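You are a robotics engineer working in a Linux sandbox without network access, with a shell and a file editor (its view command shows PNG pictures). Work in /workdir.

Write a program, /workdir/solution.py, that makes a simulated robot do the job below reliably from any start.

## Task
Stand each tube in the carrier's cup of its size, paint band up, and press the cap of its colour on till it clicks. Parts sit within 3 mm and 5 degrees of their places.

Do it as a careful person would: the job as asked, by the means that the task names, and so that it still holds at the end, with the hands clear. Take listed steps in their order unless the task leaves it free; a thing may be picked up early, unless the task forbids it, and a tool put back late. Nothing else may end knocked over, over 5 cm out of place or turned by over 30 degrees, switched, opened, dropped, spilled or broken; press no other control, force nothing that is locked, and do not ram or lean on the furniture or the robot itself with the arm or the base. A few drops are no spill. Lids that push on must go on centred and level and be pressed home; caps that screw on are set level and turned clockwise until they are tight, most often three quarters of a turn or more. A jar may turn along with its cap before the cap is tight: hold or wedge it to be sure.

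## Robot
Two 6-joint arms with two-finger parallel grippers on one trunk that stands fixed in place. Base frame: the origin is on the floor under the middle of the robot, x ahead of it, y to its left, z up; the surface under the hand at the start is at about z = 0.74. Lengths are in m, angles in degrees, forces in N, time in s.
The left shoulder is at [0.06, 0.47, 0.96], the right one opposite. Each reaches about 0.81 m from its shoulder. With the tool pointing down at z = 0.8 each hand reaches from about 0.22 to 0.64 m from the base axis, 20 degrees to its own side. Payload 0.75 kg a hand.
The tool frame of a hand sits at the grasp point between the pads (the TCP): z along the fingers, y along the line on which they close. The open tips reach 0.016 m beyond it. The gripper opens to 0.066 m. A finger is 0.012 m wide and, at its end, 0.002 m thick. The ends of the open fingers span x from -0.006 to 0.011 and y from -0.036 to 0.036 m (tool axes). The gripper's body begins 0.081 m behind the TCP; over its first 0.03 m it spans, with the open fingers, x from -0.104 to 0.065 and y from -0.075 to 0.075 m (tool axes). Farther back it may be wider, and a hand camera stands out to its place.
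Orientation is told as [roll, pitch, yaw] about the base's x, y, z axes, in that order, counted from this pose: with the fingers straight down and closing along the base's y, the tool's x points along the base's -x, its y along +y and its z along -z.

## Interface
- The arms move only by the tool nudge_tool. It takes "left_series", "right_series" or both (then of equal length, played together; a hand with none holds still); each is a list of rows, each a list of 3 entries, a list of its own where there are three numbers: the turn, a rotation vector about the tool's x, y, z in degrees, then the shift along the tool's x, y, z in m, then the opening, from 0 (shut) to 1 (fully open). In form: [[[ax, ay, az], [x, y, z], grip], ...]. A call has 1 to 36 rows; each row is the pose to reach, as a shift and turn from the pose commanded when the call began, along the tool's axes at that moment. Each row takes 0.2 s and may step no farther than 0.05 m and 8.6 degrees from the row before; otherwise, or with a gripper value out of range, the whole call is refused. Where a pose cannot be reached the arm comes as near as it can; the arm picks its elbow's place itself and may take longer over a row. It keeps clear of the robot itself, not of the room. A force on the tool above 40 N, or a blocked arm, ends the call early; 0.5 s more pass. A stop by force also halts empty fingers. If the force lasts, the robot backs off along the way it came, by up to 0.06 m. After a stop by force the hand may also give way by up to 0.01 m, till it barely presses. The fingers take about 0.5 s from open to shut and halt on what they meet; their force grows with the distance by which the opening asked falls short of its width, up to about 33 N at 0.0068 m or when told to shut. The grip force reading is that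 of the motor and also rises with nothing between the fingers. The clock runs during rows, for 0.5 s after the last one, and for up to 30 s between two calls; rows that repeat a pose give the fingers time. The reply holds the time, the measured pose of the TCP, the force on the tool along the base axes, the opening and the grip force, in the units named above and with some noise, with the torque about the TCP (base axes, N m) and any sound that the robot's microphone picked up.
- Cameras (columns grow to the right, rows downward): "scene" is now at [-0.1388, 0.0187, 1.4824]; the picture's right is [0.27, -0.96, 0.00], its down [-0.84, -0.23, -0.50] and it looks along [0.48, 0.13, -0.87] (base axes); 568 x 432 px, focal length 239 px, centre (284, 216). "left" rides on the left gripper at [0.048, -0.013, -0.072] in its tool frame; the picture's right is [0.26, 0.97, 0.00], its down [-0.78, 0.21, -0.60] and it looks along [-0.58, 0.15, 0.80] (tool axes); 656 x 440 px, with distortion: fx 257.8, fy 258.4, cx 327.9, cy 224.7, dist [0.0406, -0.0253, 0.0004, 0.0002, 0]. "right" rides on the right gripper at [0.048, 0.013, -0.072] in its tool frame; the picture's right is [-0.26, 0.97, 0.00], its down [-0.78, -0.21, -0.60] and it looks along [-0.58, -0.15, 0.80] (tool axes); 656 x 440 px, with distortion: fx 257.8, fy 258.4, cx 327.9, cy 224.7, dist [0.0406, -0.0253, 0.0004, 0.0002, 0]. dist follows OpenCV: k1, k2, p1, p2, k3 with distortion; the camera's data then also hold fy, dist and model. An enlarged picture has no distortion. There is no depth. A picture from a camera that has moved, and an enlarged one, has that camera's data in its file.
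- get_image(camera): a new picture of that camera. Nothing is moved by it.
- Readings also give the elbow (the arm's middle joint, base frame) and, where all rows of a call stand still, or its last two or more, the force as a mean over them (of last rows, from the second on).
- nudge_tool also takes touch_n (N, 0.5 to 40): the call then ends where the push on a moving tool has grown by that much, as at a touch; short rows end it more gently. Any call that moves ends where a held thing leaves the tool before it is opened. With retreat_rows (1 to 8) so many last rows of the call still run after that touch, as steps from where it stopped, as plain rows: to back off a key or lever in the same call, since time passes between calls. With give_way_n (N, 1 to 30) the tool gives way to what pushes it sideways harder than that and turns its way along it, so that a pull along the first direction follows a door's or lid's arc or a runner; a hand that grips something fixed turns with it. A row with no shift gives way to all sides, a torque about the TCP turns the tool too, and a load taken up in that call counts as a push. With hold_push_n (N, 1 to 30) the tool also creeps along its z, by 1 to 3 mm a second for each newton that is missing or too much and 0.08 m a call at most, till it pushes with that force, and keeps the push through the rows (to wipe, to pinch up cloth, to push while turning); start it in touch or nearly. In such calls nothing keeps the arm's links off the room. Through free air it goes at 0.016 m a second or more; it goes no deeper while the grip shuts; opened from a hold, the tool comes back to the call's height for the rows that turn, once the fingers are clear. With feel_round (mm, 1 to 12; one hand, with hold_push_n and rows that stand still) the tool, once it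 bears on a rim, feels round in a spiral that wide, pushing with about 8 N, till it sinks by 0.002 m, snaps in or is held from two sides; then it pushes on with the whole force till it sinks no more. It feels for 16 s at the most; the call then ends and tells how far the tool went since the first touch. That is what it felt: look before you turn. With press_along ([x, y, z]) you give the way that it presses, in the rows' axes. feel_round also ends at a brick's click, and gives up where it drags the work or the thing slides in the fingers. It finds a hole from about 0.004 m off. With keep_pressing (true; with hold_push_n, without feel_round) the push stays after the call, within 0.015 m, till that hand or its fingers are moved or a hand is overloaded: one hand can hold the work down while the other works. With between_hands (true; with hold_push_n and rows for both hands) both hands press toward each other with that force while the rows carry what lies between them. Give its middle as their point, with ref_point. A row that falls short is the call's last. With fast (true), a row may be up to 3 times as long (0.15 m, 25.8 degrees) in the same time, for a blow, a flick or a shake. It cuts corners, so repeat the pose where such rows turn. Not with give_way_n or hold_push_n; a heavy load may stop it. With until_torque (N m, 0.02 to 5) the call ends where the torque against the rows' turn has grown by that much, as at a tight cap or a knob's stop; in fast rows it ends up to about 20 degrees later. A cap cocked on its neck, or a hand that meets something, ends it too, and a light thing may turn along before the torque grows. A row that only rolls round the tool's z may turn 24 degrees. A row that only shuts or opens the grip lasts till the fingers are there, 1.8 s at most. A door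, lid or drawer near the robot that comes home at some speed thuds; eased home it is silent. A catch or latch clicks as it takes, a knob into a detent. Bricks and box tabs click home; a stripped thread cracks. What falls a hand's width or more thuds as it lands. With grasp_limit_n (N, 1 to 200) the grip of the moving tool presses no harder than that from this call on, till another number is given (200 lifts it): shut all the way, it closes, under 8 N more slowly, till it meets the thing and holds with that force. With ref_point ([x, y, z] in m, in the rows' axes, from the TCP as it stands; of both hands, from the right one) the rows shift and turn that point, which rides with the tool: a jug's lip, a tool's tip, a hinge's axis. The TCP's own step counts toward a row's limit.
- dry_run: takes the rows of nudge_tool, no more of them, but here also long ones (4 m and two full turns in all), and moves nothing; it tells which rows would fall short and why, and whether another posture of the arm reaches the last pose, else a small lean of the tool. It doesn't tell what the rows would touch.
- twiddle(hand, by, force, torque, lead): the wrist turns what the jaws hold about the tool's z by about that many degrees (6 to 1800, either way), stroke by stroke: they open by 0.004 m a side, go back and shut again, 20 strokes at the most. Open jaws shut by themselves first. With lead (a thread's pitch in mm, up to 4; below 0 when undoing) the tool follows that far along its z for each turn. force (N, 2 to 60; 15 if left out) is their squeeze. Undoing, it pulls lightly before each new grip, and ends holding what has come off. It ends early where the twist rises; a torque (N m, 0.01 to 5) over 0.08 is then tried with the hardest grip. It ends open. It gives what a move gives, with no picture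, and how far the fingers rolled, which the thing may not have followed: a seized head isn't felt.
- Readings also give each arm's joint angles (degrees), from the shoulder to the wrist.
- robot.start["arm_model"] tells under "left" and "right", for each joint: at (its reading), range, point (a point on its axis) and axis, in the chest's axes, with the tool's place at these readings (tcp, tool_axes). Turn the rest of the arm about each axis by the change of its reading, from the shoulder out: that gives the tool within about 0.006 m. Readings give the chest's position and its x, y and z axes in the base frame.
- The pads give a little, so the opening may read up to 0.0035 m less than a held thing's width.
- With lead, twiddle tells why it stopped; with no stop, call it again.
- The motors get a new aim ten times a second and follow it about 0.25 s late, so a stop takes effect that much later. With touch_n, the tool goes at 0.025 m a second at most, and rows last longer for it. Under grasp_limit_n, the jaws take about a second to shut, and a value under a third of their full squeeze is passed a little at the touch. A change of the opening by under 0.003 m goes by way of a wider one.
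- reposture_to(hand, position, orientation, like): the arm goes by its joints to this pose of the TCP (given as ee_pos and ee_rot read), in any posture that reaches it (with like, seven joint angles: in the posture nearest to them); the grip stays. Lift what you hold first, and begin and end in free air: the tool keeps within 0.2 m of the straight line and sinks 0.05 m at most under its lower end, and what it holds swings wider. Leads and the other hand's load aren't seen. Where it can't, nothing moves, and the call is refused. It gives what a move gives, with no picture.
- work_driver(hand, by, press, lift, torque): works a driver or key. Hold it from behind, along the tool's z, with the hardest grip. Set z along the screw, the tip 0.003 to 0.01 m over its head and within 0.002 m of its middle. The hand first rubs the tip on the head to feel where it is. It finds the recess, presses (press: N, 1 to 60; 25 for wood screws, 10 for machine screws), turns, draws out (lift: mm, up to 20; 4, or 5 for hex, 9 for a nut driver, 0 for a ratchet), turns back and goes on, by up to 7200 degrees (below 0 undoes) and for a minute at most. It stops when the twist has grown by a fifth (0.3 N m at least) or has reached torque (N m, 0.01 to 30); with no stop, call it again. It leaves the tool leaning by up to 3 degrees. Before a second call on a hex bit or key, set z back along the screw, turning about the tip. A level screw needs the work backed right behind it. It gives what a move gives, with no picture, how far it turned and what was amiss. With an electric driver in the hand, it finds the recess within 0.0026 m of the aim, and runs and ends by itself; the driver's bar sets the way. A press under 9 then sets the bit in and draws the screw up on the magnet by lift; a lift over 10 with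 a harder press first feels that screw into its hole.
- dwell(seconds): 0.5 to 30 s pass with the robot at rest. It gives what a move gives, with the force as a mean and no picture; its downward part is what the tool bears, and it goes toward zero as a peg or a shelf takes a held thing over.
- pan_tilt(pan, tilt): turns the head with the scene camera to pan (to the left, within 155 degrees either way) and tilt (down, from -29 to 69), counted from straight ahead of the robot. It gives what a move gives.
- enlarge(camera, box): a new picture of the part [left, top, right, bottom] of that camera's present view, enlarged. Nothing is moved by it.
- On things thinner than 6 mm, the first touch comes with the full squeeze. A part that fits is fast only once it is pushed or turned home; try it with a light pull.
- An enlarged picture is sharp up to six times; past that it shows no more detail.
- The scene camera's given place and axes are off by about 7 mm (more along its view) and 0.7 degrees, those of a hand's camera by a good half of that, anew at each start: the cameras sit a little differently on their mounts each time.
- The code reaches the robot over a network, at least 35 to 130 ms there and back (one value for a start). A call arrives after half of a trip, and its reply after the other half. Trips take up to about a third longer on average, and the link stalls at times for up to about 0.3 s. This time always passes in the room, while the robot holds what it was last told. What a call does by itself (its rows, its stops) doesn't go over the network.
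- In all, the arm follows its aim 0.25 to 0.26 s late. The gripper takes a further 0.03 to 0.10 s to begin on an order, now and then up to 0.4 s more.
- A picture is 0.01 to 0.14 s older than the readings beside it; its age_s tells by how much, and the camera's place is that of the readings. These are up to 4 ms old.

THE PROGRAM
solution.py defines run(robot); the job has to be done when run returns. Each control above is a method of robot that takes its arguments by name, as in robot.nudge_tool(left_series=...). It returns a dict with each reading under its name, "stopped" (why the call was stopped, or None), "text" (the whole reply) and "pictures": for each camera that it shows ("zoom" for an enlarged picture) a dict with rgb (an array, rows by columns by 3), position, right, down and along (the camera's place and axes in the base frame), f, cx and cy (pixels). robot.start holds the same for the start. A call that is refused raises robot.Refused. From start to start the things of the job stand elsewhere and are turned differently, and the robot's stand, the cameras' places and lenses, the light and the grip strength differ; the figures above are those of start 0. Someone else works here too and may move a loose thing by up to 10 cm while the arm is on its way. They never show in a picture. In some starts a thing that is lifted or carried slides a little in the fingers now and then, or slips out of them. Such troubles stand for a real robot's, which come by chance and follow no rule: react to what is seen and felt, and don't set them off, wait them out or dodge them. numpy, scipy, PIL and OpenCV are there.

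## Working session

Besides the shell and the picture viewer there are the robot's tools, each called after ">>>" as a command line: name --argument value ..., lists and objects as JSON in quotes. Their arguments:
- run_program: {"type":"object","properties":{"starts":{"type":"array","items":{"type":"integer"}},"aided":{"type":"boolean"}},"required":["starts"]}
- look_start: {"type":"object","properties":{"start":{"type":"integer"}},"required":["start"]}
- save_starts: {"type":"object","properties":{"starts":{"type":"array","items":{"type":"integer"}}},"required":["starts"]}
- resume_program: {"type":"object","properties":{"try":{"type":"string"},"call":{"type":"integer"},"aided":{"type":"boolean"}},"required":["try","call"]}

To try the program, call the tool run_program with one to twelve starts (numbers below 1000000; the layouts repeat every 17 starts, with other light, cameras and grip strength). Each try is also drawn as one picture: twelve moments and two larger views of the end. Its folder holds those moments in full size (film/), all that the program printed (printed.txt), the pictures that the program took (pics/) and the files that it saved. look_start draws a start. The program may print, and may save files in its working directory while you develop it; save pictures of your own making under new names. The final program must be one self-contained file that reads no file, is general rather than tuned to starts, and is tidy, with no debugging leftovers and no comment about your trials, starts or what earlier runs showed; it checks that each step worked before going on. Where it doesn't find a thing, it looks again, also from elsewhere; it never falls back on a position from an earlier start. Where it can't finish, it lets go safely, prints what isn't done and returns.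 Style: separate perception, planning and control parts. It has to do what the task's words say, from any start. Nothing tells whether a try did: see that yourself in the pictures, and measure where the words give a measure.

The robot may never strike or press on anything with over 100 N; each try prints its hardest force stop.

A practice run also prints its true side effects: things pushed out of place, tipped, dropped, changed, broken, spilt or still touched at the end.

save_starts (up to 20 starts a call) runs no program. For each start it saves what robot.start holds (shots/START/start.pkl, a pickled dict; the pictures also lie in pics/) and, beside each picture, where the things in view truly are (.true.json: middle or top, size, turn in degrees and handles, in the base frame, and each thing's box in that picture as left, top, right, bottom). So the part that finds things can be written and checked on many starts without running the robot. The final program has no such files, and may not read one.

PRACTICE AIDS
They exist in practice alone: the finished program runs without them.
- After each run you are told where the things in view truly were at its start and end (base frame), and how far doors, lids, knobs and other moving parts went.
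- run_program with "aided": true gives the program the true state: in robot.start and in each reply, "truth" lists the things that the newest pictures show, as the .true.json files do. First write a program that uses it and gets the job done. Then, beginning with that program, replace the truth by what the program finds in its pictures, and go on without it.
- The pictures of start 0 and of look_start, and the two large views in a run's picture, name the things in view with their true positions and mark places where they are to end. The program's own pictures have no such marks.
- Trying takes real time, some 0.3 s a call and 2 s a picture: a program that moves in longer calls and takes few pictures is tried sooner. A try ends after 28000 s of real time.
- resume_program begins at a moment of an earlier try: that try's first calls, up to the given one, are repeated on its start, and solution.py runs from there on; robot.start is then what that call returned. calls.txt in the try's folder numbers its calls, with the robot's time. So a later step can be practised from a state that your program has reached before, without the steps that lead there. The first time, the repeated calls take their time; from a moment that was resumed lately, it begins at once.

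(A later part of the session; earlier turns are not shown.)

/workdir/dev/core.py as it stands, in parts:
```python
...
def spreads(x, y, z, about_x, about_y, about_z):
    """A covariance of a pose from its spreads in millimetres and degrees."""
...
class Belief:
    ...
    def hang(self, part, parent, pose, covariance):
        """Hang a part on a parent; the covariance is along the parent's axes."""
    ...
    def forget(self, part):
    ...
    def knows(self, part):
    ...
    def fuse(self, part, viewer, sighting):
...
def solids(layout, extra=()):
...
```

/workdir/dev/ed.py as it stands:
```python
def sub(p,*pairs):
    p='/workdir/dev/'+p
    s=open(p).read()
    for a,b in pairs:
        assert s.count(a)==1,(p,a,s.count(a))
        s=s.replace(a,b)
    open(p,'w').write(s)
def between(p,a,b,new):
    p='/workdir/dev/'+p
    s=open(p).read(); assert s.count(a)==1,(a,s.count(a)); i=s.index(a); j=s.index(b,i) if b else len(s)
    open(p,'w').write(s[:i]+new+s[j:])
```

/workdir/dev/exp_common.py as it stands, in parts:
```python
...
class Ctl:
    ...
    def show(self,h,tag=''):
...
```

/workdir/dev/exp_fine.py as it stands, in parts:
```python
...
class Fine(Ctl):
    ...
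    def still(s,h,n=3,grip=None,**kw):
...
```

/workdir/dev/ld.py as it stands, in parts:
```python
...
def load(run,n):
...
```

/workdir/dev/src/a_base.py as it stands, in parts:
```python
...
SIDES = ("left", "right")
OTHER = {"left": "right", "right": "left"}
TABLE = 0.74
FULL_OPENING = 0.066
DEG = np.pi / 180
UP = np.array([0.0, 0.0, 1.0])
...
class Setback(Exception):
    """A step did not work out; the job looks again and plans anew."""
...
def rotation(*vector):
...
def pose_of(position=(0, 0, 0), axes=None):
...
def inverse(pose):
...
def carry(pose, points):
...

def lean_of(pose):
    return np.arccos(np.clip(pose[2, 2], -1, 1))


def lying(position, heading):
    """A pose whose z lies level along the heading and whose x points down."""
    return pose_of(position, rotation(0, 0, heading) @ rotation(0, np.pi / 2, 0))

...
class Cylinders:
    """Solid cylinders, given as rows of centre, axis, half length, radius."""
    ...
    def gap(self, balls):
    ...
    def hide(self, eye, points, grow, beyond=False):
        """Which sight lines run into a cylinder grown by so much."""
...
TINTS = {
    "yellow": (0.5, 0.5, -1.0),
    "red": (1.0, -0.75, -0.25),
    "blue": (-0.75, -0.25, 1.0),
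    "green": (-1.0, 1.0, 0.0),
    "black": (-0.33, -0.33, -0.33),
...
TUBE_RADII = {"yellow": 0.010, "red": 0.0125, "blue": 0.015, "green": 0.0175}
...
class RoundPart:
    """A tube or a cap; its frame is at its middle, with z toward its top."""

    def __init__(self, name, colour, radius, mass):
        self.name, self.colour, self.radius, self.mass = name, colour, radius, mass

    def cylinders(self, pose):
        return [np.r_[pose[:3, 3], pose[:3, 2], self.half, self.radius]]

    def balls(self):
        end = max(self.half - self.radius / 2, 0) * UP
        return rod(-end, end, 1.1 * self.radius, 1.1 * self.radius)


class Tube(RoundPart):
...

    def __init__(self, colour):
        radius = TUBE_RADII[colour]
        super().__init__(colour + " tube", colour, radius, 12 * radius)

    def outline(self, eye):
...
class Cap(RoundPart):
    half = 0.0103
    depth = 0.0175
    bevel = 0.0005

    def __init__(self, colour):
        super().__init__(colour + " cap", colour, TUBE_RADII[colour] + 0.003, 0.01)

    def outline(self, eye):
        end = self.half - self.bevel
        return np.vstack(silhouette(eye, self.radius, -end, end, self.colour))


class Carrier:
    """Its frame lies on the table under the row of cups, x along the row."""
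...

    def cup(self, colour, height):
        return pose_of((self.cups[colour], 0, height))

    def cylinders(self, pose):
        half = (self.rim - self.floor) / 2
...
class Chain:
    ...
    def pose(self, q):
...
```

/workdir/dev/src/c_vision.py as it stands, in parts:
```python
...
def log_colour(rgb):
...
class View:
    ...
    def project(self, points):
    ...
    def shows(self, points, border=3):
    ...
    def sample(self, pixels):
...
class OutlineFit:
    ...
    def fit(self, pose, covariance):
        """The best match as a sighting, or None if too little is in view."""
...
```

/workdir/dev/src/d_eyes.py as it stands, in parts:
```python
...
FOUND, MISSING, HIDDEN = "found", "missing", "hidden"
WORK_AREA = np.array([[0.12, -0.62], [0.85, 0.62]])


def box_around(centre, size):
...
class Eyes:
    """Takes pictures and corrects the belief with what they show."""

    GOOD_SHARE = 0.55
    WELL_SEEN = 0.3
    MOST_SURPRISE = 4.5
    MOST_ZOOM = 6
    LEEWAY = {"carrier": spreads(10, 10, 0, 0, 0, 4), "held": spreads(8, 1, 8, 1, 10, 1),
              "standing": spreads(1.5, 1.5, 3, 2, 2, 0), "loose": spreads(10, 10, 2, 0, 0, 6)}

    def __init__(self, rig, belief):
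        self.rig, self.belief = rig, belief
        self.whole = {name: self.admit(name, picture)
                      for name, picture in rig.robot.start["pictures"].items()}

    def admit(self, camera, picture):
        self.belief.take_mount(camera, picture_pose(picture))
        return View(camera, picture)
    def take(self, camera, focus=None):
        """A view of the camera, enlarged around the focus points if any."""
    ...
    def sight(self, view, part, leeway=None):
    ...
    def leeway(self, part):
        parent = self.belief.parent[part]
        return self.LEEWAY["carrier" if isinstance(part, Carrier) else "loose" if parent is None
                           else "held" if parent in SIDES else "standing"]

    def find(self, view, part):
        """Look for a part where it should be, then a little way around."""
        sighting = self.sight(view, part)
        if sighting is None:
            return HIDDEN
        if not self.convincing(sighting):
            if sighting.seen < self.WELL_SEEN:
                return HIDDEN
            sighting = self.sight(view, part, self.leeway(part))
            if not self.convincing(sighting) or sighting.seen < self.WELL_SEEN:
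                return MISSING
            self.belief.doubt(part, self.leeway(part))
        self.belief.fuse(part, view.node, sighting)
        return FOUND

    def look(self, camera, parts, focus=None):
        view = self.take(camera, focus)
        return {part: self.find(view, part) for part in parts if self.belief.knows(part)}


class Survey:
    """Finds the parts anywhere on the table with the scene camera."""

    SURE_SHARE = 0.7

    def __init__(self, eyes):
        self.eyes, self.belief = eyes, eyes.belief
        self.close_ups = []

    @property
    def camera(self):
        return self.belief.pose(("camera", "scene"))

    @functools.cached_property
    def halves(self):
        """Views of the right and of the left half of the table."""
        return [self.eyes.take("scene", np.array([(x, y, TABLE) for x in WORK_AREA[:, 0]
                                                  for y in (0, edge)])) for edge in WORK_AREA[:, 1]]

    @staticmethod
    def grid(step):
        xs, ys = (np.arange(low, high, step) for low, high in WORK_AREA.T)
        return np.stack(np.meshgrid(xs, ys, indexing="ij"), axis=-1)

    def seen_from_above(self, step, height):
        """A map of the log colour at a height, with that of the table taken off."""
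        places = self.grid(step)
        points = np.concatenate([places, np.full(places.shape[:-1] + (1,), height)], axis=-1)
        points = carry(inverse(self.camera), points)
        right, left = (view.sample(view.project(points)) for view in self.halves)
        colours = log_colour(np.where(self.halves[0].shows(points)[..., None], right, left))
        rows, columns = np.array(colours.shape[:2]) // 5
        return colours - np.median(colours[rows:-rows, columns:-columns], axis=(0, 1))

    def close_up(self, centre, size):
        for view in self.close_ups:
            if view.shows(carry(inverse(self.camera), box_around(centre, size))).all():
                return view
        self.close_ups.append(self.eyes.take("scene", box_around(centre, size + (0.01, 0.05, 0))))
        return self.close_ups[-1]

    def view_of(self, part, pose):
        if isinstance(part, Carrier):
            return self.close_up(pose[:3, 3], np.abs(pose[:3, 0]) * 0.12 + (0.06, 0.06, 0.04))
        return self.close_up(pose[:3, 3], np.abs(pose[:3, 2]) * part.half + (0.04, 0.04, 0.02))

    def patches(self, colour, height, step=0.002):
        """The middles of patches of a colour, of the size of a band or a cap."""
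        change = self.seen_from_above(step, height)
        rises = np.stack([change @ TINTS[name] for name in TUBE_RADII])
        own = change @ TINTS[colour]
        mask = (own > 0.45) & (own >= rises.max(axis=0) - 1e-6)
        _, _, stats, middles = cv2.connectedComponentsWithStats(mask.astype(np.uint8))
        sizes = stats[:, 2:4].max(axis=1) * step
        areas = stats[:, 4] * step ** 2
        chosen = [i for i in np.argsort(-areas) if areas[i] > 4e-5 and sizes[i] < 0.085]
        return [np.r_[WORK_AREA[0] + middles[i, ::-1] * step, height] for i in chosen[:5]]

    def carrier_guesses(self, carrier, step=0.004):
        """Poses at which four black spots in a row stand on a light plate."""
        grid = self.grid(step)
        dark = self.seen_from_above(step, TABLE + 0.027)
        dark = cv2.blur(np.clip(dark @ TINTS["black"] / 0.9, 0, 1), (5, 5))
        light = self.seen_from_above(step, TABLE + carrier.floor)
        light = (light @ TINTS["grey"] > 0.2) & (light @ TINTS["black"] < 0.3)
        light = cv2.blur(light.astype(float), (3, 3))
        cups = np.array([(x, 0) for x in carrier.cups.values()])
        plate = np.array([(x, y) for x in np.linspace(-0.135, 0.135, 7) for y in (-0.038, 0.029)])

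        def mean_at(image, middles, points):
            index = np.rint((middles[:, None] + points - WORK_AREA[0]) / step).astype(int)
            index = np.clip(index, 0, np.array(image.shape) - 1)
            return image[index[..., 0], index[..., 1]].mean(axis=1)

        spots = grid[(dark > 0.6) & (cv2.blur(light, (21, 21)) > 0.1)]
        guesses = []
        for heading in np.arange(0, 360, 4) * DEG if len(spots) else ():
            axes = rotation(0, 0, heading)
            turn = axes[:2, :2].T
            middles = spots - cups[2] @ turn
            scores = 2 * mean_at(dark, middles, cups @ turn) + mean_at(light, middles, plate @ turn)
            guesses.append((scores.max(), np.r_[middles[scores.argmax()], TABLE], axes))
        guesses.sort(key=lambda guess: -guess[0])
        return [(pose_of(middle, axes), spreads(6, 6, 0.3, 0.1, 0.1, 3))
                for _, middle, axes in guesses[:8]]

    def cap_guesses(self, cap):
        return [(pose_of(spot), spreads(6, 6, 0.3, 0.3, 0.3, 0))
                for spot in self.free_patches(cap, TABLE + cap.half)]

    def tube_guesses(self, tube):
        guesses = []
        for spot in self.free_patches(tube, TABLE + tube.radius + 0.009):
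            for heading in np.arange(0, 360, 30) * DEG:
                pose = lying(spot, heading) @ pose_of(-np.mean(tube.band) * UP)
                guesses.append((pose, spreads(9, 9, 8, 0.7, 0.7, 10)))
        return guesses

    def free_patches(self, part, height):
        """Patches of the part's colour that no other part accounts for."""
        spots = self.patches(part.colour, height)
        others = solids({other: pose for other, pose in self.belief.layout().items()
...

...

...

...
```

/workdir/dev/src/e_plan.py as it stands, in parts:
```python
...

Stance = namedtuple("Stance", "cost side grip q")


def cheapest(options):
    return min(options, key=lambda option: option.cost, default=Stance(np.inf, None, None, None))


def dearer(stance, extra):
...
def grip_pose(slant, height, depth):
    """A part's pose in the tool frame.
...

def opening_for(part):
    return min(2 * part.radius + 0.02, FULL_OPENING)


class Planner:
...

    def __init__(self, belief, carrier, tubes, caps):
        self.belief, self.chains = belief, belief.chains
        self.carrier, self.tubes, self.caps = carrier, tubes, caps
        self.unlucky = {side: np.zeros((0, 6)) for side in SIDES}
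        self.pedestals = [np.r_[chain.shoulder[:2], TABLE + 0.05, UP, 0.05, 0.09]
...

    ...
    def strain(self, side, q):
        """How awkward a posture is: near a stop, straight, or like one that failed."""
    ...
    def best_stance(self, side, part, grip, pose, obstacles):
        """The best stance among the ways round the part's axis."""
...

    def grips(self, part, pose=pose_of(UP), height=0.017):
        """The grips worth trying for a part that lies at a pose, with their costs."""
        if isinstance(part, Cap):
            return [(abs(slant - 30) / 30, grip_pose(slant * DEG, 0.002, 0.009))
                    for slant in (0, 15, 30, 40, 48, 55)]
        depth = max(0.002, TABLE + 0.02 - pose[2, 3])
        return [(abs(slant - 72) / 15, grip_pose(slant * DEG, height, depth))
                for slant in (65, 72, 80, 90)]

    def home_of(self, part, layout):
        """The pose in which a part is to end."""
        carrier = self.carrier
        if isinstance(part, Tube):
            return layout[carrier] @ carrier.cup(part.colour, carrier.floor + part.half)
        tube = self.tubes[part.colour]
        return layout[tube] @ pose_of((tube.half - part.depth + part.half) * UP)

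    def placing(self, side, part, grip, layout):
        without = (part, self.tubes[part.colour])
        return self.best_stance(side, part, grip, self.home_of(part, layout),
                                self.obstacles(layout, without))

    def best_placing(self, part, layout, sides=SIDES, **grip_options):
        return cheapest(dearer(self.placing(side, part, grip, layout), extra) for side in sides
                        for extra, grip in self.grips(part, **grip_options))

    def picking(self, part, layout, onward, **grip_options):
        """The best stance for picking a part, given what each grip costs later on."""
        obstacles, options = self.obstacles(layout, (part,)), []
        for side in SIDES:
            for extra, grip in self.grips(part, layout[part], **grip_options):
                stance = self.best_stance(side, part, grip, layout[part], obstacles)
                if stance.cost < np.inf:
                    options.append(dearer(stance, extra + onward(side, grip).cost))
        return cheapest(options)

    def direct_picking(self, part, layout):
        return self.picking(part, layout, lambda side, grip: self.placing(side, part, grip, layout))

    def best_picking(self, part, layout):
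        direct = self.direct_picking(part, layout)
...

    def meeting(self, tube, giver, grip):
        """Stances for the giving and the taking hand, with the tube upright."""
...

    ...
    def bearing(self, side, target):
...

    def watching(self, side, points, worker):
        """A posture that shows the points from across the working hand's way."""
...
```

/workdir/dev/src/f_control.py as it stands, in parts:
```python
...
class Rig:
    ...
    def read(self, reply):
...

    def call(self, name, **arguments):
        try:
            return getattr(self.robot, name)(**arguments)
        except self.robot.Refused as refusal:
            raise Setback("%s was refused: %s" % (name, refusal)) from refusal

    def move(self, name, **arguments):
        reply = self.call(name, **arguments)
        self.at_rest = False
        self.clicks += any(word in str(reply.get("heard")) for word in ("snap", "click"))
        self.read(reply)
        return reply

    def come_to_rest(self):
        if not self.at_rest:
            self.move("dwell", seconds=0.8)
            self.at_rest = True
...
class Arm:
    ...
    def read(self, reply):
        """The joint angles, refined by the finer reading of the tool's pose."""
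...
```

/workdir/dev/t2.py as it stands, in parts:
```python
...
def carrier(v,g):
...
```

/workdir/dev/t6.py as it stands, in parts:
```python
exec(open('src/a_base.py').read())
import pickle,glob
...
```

View /workdir/v/a.png

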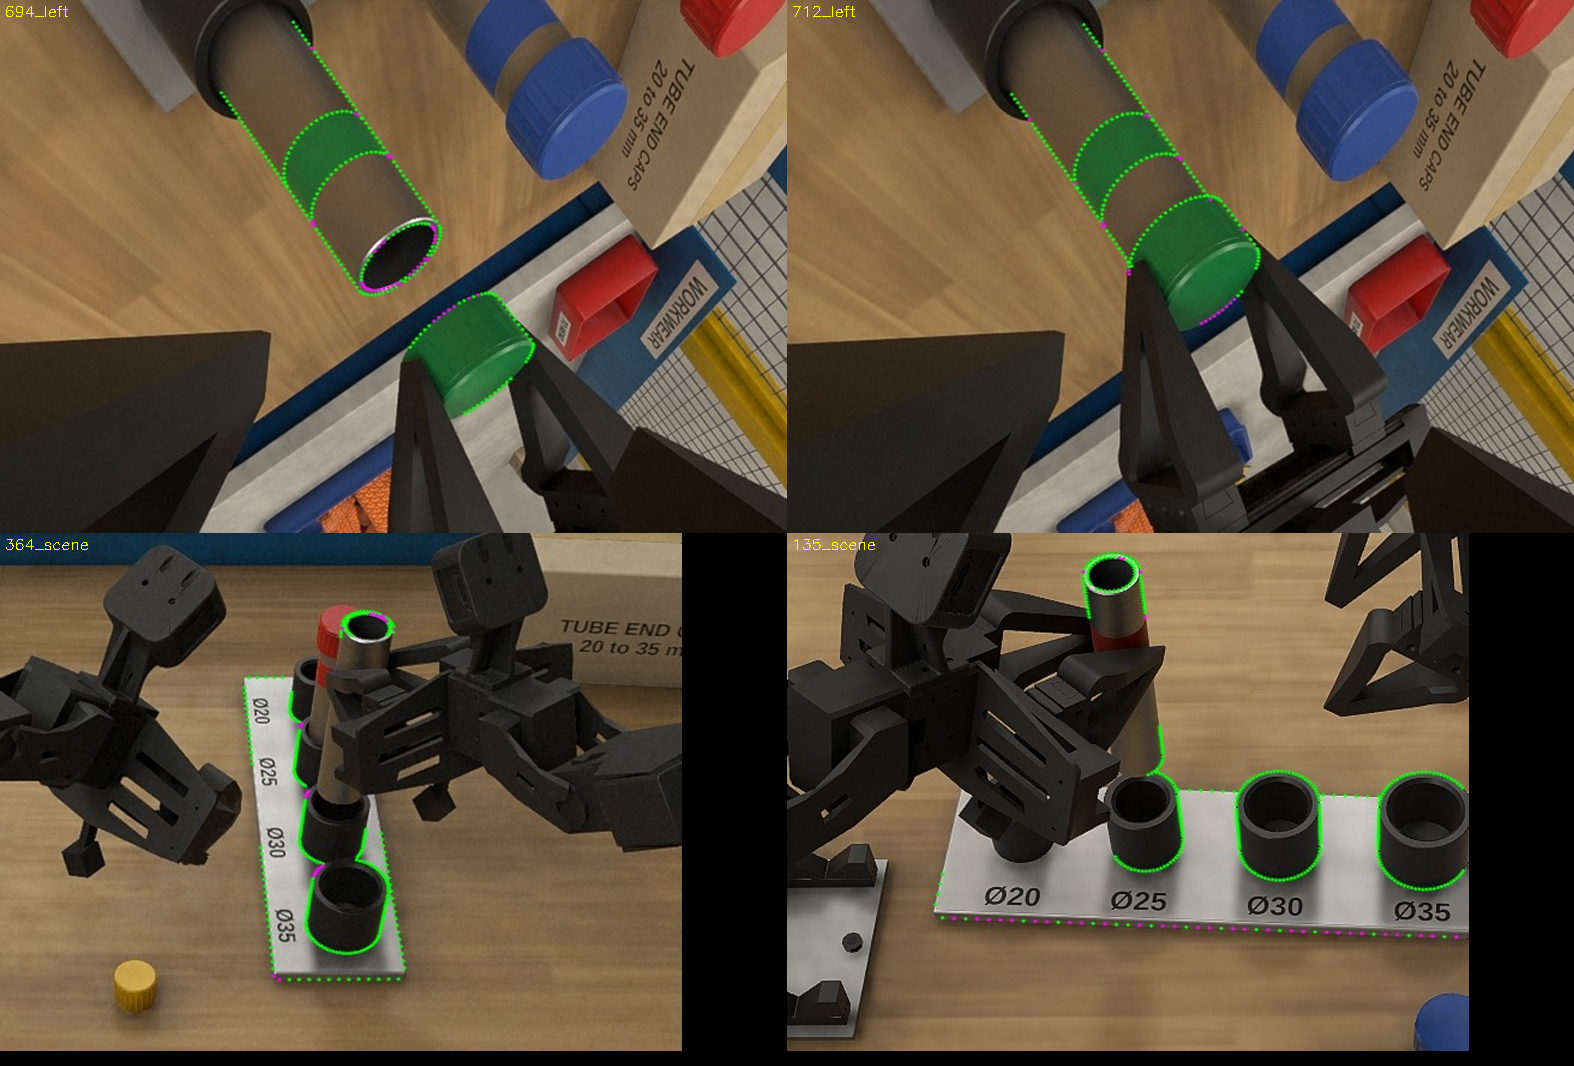

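```bash
cd /workdir/dev; cp -r src src_v1; python3 - <<'E'
from ed import *
# ---- models know their mates
sub('src/a_base.py',
('''    """A tube or a cap; its frame is at its middle, with z toward its top."""

    def __init__(self, name, colour, radius, mass):
        self.name, self.colour, self.radius, self.mass = name, colour, radius, mass
''','''    """A tube or a cap; its frame is at its middle, with z toward its top.

    It belongs on its mate, at the pose of its seat there, and goes into or
    over the mate's mouth by its depth.
    """

    def home(self, layout):
        return layout[self.mate] @ self.seat
'''),
('''    def __init__(self, colour):
        radius = TUBE_RADII[colour]
        super().__init__(colour + " tube", colour, radius, 12 * radius)
''','''    def __init__(self, colour, carrier):
        self.name, self.colour, self.mate = colour + " tube", colour, carrier
        self.radius = TUBE_RADII[colour]
        self.mass = 12 * self.radius
        self.seat = pose_of((carrier.cups[colour], 0, carrier.floor + self.half))
        self.height_in_rack = 0.012 + np.sqrt(2) * self.radius
'''),
('''    def __init__(self, colour):
        super().__init__(colour + " cap", colour, TUBE_RADII[colour] + 0.003, 0.01)
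''','''    mass = 0.01

    def __init__(self, tube):
        self.name, self.colour, self.mate = tube.colour + " cap", tube.colour, tube
        self.radius = tube.radius + 0.003
        self.seat = pose_of((tube.half - self.depth + self.half) * UP)
'''),
('''    bevel = 0.0005

''','''    bevel = 0.0005
'''),
('''    def cup(self, colour, height):
        return pose_of((self.cups[colour], 0, height))

''',''),
('''def lean_of(pose):
    return np.arccos(np.clip(pose[2, 2], -1, 1))
''','''def lean_of(pose):
    return np.arccos(np.clip(pose[2, 2], -1, 1))


def overturned(pose):
    return pose @ np.diag([-1.0, 1.0, -1.0, 1.0])
'''))

sub('src/d_eyes.py',
('''              "standing": spreads(1.5, 1.5, 3, 2, 2, 0), "loose": spreads(10, 10, 2, 0, 0, 6)}
''','''              "seated": spreads(1.5, 1.5, 3, 2, 2, 0), "loose": spreads(10, 10, 4, 1, 1, 6)}
'''),
('''else "standing"]''','''else "seated"]'''),
('''        self.rig, self.belief = rig, belief
        self.whole =''','''        self.rig, self.belief, self.missed = rig, belief, set()
        self.whole ='''),
('''        self.belief.fuse(part, view.node, sighting)
        return FOUND
''','''        self.belief.fuse(part, view.node, sighting)
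        self.missed.discard(part)
        return FOUND
'''),
('''    def look(self, camera, parts, focus=None):
        view = self.take(camera, focus)
        return {part: self.find(view, part) for part in parts if self.belief.knows(part)}
''','''    def look(self, camera, parts, focus=None):
        view = self.take(camera, focus)
        return {part: self.find(view, part) for part in parts if self.belief.knows(part)}

    def observe(self, camera, parts, helpers=(), focus=None):
        """Look with a camera and, enlarged, with helping ones; every part must show."""
        results = [self.look(camera, parts)] + [self.look(name, parts, focus) for name in helpers]
        for part in parts:
            if not any(result[part] == FOUND for result in results):
                self.missed.add(part)
                raise Setback("the %s isn't seen where it was" % part.name)
'''))
between('src/d_eyes.py','class Survey:',None,'''class Survey:
    """Finds the parts anywhere on the table, with a camera that stands still."""

    SURE_SHARE = 0.7
    HEADINGS = np.arange(0, 360, 30) * DEG

    def __init__(self, eyes, camera):
        self.eyes, self.belief, self.camera = eyes, eyes.belief, camera
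        self.close_ups = []

    @property
    def viewpoint(self):
        return self.belief.pose(("camera", self.camera))

    @functools.cached_property
    def overviews(self):
        """A hand's whole picture, or the scene camera's of each half of the table."""
        if self.camera in SIDES:
            return [self.eyes.take(self.camera)]
        return [self.eyes.take(self.camera, np.array([(x, y, TABLE) for x in WORK_AREA[:, 0]
                                                      for y in (0, edge)]))
                for edge in WORK_AREA[:, 1]]

    @staticmethod
    def grid(step):
        xs, ys = (np.arange(low, high, step) for low, high in WORK_AREA.T)
        return np.stack(np.meshgrid(xs, ys, indexing="ij"), axis=-1)

    def seen_from_above(self, step, height):
        """A map of the log colour at a height, with that of the table taken off."""
        places = self.grid(step)
        points = np.concatenate([places, np.full(places.shape[:-1] + (1,), height)], axis=-1)
        points = carry(inverse(self.viewpoint), points)
        colours = np.full(points.shape, np.nan)
        for view in self.overviews:
            shown = view.shows(points)
            colours[shown] = log_colour(view.sample(view.project(points)))[shown]
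        rows, columns = np.array(colours.shape[:2]) // 5
        table = np.nanmedian(colours[rows:-rows, columns:-columns], axis=(0, 1))
        return np.nan_to_num(colours - table)

    def close_up(self, centre, size):
        for view in self.close_ups:
            if view.shows(carry(inverse(self.viewpoint), box_around(centre, size))).all():
                return view
        view = self.eyes.take(self.camera, box_around(centre, size + (0.01, 0.05, 0)))
        self.close_ups.append(view)
        return view

    def view_of(self, part, pose):
        if self.camera in SIDES:
            return self.overviews[0]
        if isinstance(part, Carrier):
            return self.close_up(pose[:3, 3], np.abs(pose[:3, 0]) * 0.12 + (0.06, 0.06, 0.04))
        return self.close_up(pose[:3, 3], np.abs(pose[:3, 2]) * part.half + (0.04, 0.04, 0.02))

    def patches(self, part, height, step=0.002):
        """The middles of small patches of a part's colour that no other part accounts for."""
        change = self.seen_from_above(step, height)
        rises = np.stack([change @ TINTS[name] for name in TUBE_RADII])
        own = change @ TINTS[part.colour]
        mask = (own > 0.45) & (own >= rises.max(axis=0) - 1e-6)
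        _, _, stats, middles = cv2.connectedComponentsWithStats(mask.astype(np.uint8))
        sizes = stats[:, 2:4].max(axis=1) * step
        areas = stats[:, 4] * step ** 2
        spots = [np.r_[WORK_AREA[0] + middles[i, ::-1] * step, height]
                 for i in np.argsort(-areas) if areas[i] > 4e-5 and sizes[i] < 0.085]
        others = solids({other: pose for other, pose in self.belief.layout().items()
                         if getattr(other, "colour", None) == part.colour})
        eye = self.viewpoint[:3, 3]
        return [spot for spot in spots[:5] if not others.hide(eye, spot[None], 0.002, True)[0]]

    def carrier_guesses(self, carrier, step=0.004):
        """Poses at which four black spots in a row stand on a light plate."""
        grid = self.grid(step)
        dark = self.seen_from_above(step, TABLE + 0.027)
        dark = cv2.blur(np.clip(dark @ TINTS["black"] / 0.9, 0, 1), (5, 5))
        light = self.seen_from_above(step, TABLE + carrier.floor)
        light = (light @ TINTS["grey"] > 0.2) & (light @ TINTS["black"] < 0.3)
        light = cv2.blur(light.astype(float), (3, 3))
        cups = np.array([(x, 0) for x in carrier.cups.values()])
        plate = np.array([(x, y) for x in np.linspace(-0.135, 0.135, 7) for y in (-0.038, 0.029)])

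        def mean_at(image, middles, points):
            index = np.rint((middles[:, None] + points - WORK_AREA[0]) / step).astype(int)
            index = np.clip(index, 0, np.array(image.shape) - 1)
            return image[index[..., 0], index[..., 1]].mean(axis=1)

        spots = grid[(dark > 0.6) & (cv2.blur(light, (21, 21)) > 0.1)]
        guesses = []
        for heading in np.arange(0, 360, 4) * DEG if len(spots) else ():
            axes = rotation(0, 0, heading)
            turn = axes[:2, :2].T
            middles = spots - cups[2] @ turn
            scores = 2 * mean_at(dark, middles, cups @ turn) + mean_at(light, middles, plate @ turn)
            guesses.append((scores.max(), np.r_[middles[scores.argmax()], TABLE], axes))
        guesses.sort(key=lambda guess: -guess[0])
        yield [Guess(None, pose_of(middle, axes), spreads(6, 6, 0.3, 0.1, 0.1, 3))
               for _, middle, axes in guesses[:8]]

    def seated_guesses(self, part):
        if not self.belief.knows(part.mate) or lean_of(self.belief.pose(part.mate)) > 10 * DEG:
            return []
        return [Guess(part.mate, part.home(self.belief.layout()), Eyes.LEEWAY["seated"])]

    def cap_guesses(self, cap):
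        """On its tube or on the table; failing that, on its side or on something low."""
        yield self.seated_guesses(cap) + [
            Guess(None, pose_of(spot), spreads(6, 6, 0.3, 0.3, 0.3, 0))
            for spot in self.patches(cap, TABLE + cap.half)]
        yield [Guess(None, lying(spot, heading), spreads(6, 6, 2, 1, 1, 10))
               for spot in self.patches(cap, TABLE + cap.radius) for heading in self.HEADINGS[:6]
               ] + [Guess(None, pose_of(spot), spreads(6, 6, 5, 8, 8, 0))
                    for spot in self.patches(cap, TABLE + cap.half + Carrier.floor)]

    def tube_guesses(self, tube):
        """In its cup, in the rack or on the table; failing that, leaning or on end."""
        band = pose_of(-np.mean(tube.band) * UP)
        rails = Cylinders(self.belief.fixtures)
        spots = [spot for spot in self.patches(tube, TABLE + tube.height_in_rack)
                 if not self.belief.fixtures or rails.gap(np.r_[spot, 0][None]) < 0.02]
        spots = spots or self.patches(tube, TABLE + tube.radius)
        yield self.seated_guesses(tube) + [
            Guess(None, lying(spot, heading) @ band, spreads(9, 9, 4, 0.7, 0.7, 10))
            for spot in spots for heading in self.HEADINGS]
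        yield [Guess(None, lying(spot, heading) @ band, spreads(10, 10, 10, 8, 8, 10))
               for spot in self.patches(tube, TABLE + tube.radius + 0.015)
               for heading in self.HEADINGS
               ] + [Guess(None, pose_of(spot) @ band, spreads(8, 8, 4, 4, 4, 0))
                    for spot in self.patches(tube, TABLE + 0.097)]

    def confirm(self, part):
        """Whether a part is seen about where it was, or is merely hidden there."""
        if not self.belief.knows(part):
            return False
        result = self.eyes.find(self.view_of(part, self.belief.pose(part)), part)
        return result != MISSING and part not in self.eyes.missed

    def try_guess(self, part, guess):
        view = self.view_of(part, guess.pose)
        self.belief.hang(part, *guess)
        sighting = self.eyes.sight(view, part)
        self.belief.forget(part)
        return sighting.share if sighting else 0, guess, view, sighting

    def search(self, part):
        """Try the guesses for a part, the likely ones first, and keep the best fit."""
        self.belief.forget(part)
        rounds = {Carrier: self.carrier_guesses, Cap: self.cap_guesses, Tube: self.tube_guesses}
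        for guesses in filter(None, rounds[type(part)](part)):
            share, guess, view, sighting = max((self.try_guess(part, guess) for guess in guesses),
                                               key=lambda result: result[0])
            if share > self.SURE_SHARE:
                self.belief.hang(part, *guess)
                self.belief.fuse(part, view.node, sighting)
                self.eyes.missed.discard(part)
                return True
        return False


''')
sub('src/d_eyes.py',('''WORK_AREA = np.array([[0.12, -0.62], [0.85, 0.62]])
''','''WORK_AREA = np.array([[0.12, -0.62], [0.85, 0.62]])
Guess = namedtuple("Guess", "parent pose covariance")
'''))

# ---- planner
sub('src/e_plan.py',
('''    def __init__(self, belief, carrier, tubes, caps):
        self.belief, self.chains = belief, belief.chains
        self.carrier, self.tubes, self.caps = carrier, tubes, caps
''','''    def __init__(self, belief, carrier):
        self.belief, self.chains, self.carrier = belief, belief.chains, carrier
'''),
('''Stance = namedtuple("Stance", "cost side grip q")


def cheapest(options):
    return min(options, key=lambda option: option.cost, default=Stance(np.inf, None, None, None))
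''','''Stance = namedtuple("Stance", "cost side grip q")
NO_STANCE = Stance(np.inf, None, None, None)


def cheapest(options):
    return min(options, key=lambda option: option.cost, default=NO_STANCE)
'''))
between('src/e_plan.py','    def grips(self','    def meeting(','''    def grips(self, part, pose=pose_of(UP), height=0.017):
        """The grips worth trying for a part that lies at a pose, with their costs."""
        if isinstance(part, Tube):
            depth = max(0.002, TABLE + 0.02 - pose[2, 3])
            return [(abs(slant - 72) / 15, grip_pose(slant * DEG, height, depth))
                    for slant in (58, 65, 72, 80, 90)]
        lean = lean_of(pose) / DEG
        slants = ((0, 15, 30, 40, 48, 55) if lean < 45 else
                  (45, 55, 70, 90) if lean < 135 else (125, 135, 145))
        return [(abs(slant - 30) / 30, grip_pose(slant * DEG, 0.002 * np.sign(90 - slant), 0.009))
                for slant in slants]

    def placing(self, side, part, grip, layout):
        without = (part, part.mate) if isinstance(part, Cap) else (part,)
        return self.best_stance(side, part, grip, part.home(layout), self.obstacles(layout, without))

    def best_placing(self, part, layout, sides=SIDES, **grip_options):
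        return cheapest(dearer(self.placing(side, part, grip, layout), extra) for side in sides
                        for extra, grip in self.grips(part, **grip_options))

    def pushing(self, cap, layout):
        """A stance with the shut fingertips just over a cap that sits on its tube."""
        options = []
        for side, slant in itertools.product(SIDES, np.array([0, 15, 30, 45, 60]) * DEG):
            grip = grip_pose(slant, cap.half + 0.003 + 0.0085 * np.sin(slant), 0.016)
            options.append(dearer(self.placing(side, cap, grip, layout), 3 * slant))
        return cheapest(options)

    def picking(self, part, layout, onward, **grip_options):
        """The best stance for picking a part, given what each grip costs later on."""
        obstacles, options = self.obstacles(layout, (part,)), []
        for side in SIDES:
            for extra, grip in self.grips(part, layout[part], **grip_options):
                stance = self.best_stance(side, part, grip, layout[part], obstacles)
                if stance.cost < np.inf:
                    options.append(dearer(stance, extra + onward(side, grip).cost))
        return cheapest(options)

    def direct_picking(self, part, layout):
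        return self.picking(part, layout, lambda side, grip: self.placing(side, part, grip, layout))

    def best_picking(self, part, layout):
        direct = self.direct_picking(part, layout)
        if direct.cost < self.EASY:
            return direct
        return cheapest([direct, self.picking(part, layout, self.passing_on(part, layout),
                                              height=-0.014)])

    def passing_on(self, part, layout):
        """A function from a hand and its grip to the stance that passes the part on.

        A tube goes to the other hand, which grips it higher up.  Otherwise
        the part goes to a place on the table where it can be gripped anew.
        """
        obstacles = self.obstacles(layout, (part,))

        @functools.lru_cache(None)
        def rests(upright):
            return [(self.direct_picking(part, {**layout, part: rest}).cost, rest)
                    for rest in self.rests(part, obstacles, upright)]

        def onward(side, grip):
            height = inverse(grip)[2, 3] + 0.04
            if isinstance(part, Tube) and height < part.half - 0.012:
                taking = self.best_placing(part, layout, [OTHER[side]], height=height)
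                if taking.cost < np.inf:
                    return dearer(taking, self.DETOUR)
            return cheapest(
                dearer(self.best_stance(side, part, grip, rest, obstacles), self.DETOUR + cost)
                for cost, rest in rests(rests_upright(part, grip)) if cost < np.inf)

        return onward

    def rests(self, part, obstacles, upright):
        """Poses in which a part can rest at the roomiest places of the table."""
        spots = [np.array([x, y, TABLE]) for x in np.arange(0.28, 0.61, 0.08)
                 for y in np.arange(-0.32, 0.33, 0.08)]
        rooms = [obstacles.gap(np.r_[spot, part.half][None]) for spot in spots]
        ranks = np.argsort([0.3 * abs(spot[1]) - min(room, 0.1) for spot, room in zip(spots, rooms)])
        spots = [spots[i] for i in ranks if rooms[i] > 0.045]
        if upright:
            return [pose_of(spot + part.half * UP) for spot in spots[:6]]
        height = max(part.radius, 0.017) if isinstance(part, Tube) else part.radius
        return [lying(spot + height * UP, heading) for spot in spots[:3]
                for heading in np.arange(0, 360, 45) * DEG]

    def resting(self, side, part):
        """A stance that puts a held part down anywhere on the table."""
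        obstacles, grip = self.obstacles(self.belief.layout()), self.belief.local[part]
        return cheapest(self.best_stance(side, part, grip, rest, obstacles)
                        for rest in self.rests(part, obstacles, rests_upright(part, grip)))

    def order(self, caps):
        """The order in which finished tubes are least in the way of the rest."""
        layout, row = self.belief.layout(), list(self.carrier.cups)

        def neighbours(cap, others):
            return frozenset(other for other in others
                             if abs(row.index(other.colour) - row.index(cap.colour)) == 1)

        @functools.lru_cache(None)
        def cost_of(cap, done):
            later = dict(layout)
            for finished in done | {cap}:
                for part in (finished.mate, finished):
                    later[part] = part.home(later)
            return sum(min(self.best_placing(part, later).cost, 100) for part in (cap.mate, cap))

        return min(itertools.permutations(caps), key=lambda order: sum(
            cost_of(cap, neighbours(cap, order[:i])) for i, cap in enumerate(order)))

''')
sub('src/e_plan.py',
('''def opening_for(part):''','''def rests_upright(part, grip):
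    """Whether the hand would clear the table with the part standing on it."""
    return isinstance(part, Cap) and -grip[2, 2] > np.cos(62 * DEG)


def opening_for(part):'''),
('''    def watching(self''','''    def overlooking(self, side, target):
        """A posture from which the hand looks steeply down on the target, if any."""
        obstacles = self.obstacles(self.belief.layout())
        for rise, distance, turn in itertools.product((70, 55, 42), (0.32, 0.38, 0.45), (0, 30, -30)):
            _, options = self.viewpoint(side, target, self.bearing(side, target) + turn * DEG,
                                        rise * DEG, distance, 0)
            for q in sorted(options, key=lambda q: self.strain(side, q)):
                high = self.chains[side].pose(q)[2, 3] > TABLE + 0.19
                if high and self.gap(side, q, FULL_OPENING, obstacles) > 0.055:
                    return q
        return None

    def watching(self'''))

sub('src/f_control.py',
('''    def call(self, name, **arguments):
        try:
            return getattr(self.robot, name)(**arguments)
        except self.robot.Refused as refusal:
            raise Setback("%s was refused: %s" % (name, refusal)) from refusal

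    def move(self, name, **arguments):
        reply = self.call(name, **arguments)
        self.at_rest = False
        self.clicks += any(word in str(reply.get("heard")) for word in ("snap", "click"))
        self.read(reply)
        return reply
''','''    def call(self, name, **arguments):
        try:
            reply = getattr(self.robot, name)(**arguments)
        except self.robot.Refused as refusal:
            raise Setback("%s was refused: %s" % (name, refusal)) from refusal
        self.clicks += any(word in str(reply.get("heard")) for word in ("snap", "click"))
        self.read(reply)
        return reply

    def move(self, name, **arguments):
        self.at_rest = False
        return self.call(name, **arguments)
'''),
('''            self.move("dwell", seconds=0.8)''','''            self.call("dwell", seconds=0.8)'''))
E
python3 - <<'E'
import pickle
L=pickle.load(open('/workdir/runs/017_start11/log.pkl','rb'))
for n in ('enlarge','get_image','pan_tilt','dwell'):
    c=[c for c in L['calls'] if c['name']==n][0]; print(n,list(c['r'].keys()))
print(set(str(c['r'].get('heard')) for c in L['calls']))
E
```

```text
enlarge ['stopped', '3.12 times; it has an f, cx and cy of its own', 'truth']
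get_image ['stopped', 'taken', 'truth']
pan_tilt ['stopped', 'time', 'left_ee_pos', 'left_ee_rot', 'left_contact_force', 'left_moment', 'left_gripper_width', 'left_grip_force', 'left_joint angles', 'left_elbow', 'right_ee_pos', 'right_ee_rot', 'right_contact_force', 'right_moment', 'right_gripper_width', 'right_grip_force', 'right_joint angles', 'right_elbow', 'chest position', 'chest axes', 'head pan, tilt', 'truth']
dwell ['stopped', 'time', 'left_ee_pos', 'left_ee_rot', 'left_contact_force', 'left_mean force', 'left_moment', 'left_gripper_width', 'left_grip_force', 'left_joint angles', 'left_elbow', 'right_ee_pos', 'right_ee_rot', 'right_contact_force', 'right_mean force', 'right_moment', 'right_gripper_width', 'right_grip_force', 'right_joint angles', 'right_elbow', 'chest position', 'chest axes', 'head pan, tilt', 'truth']
{'None', 'snap'}
```

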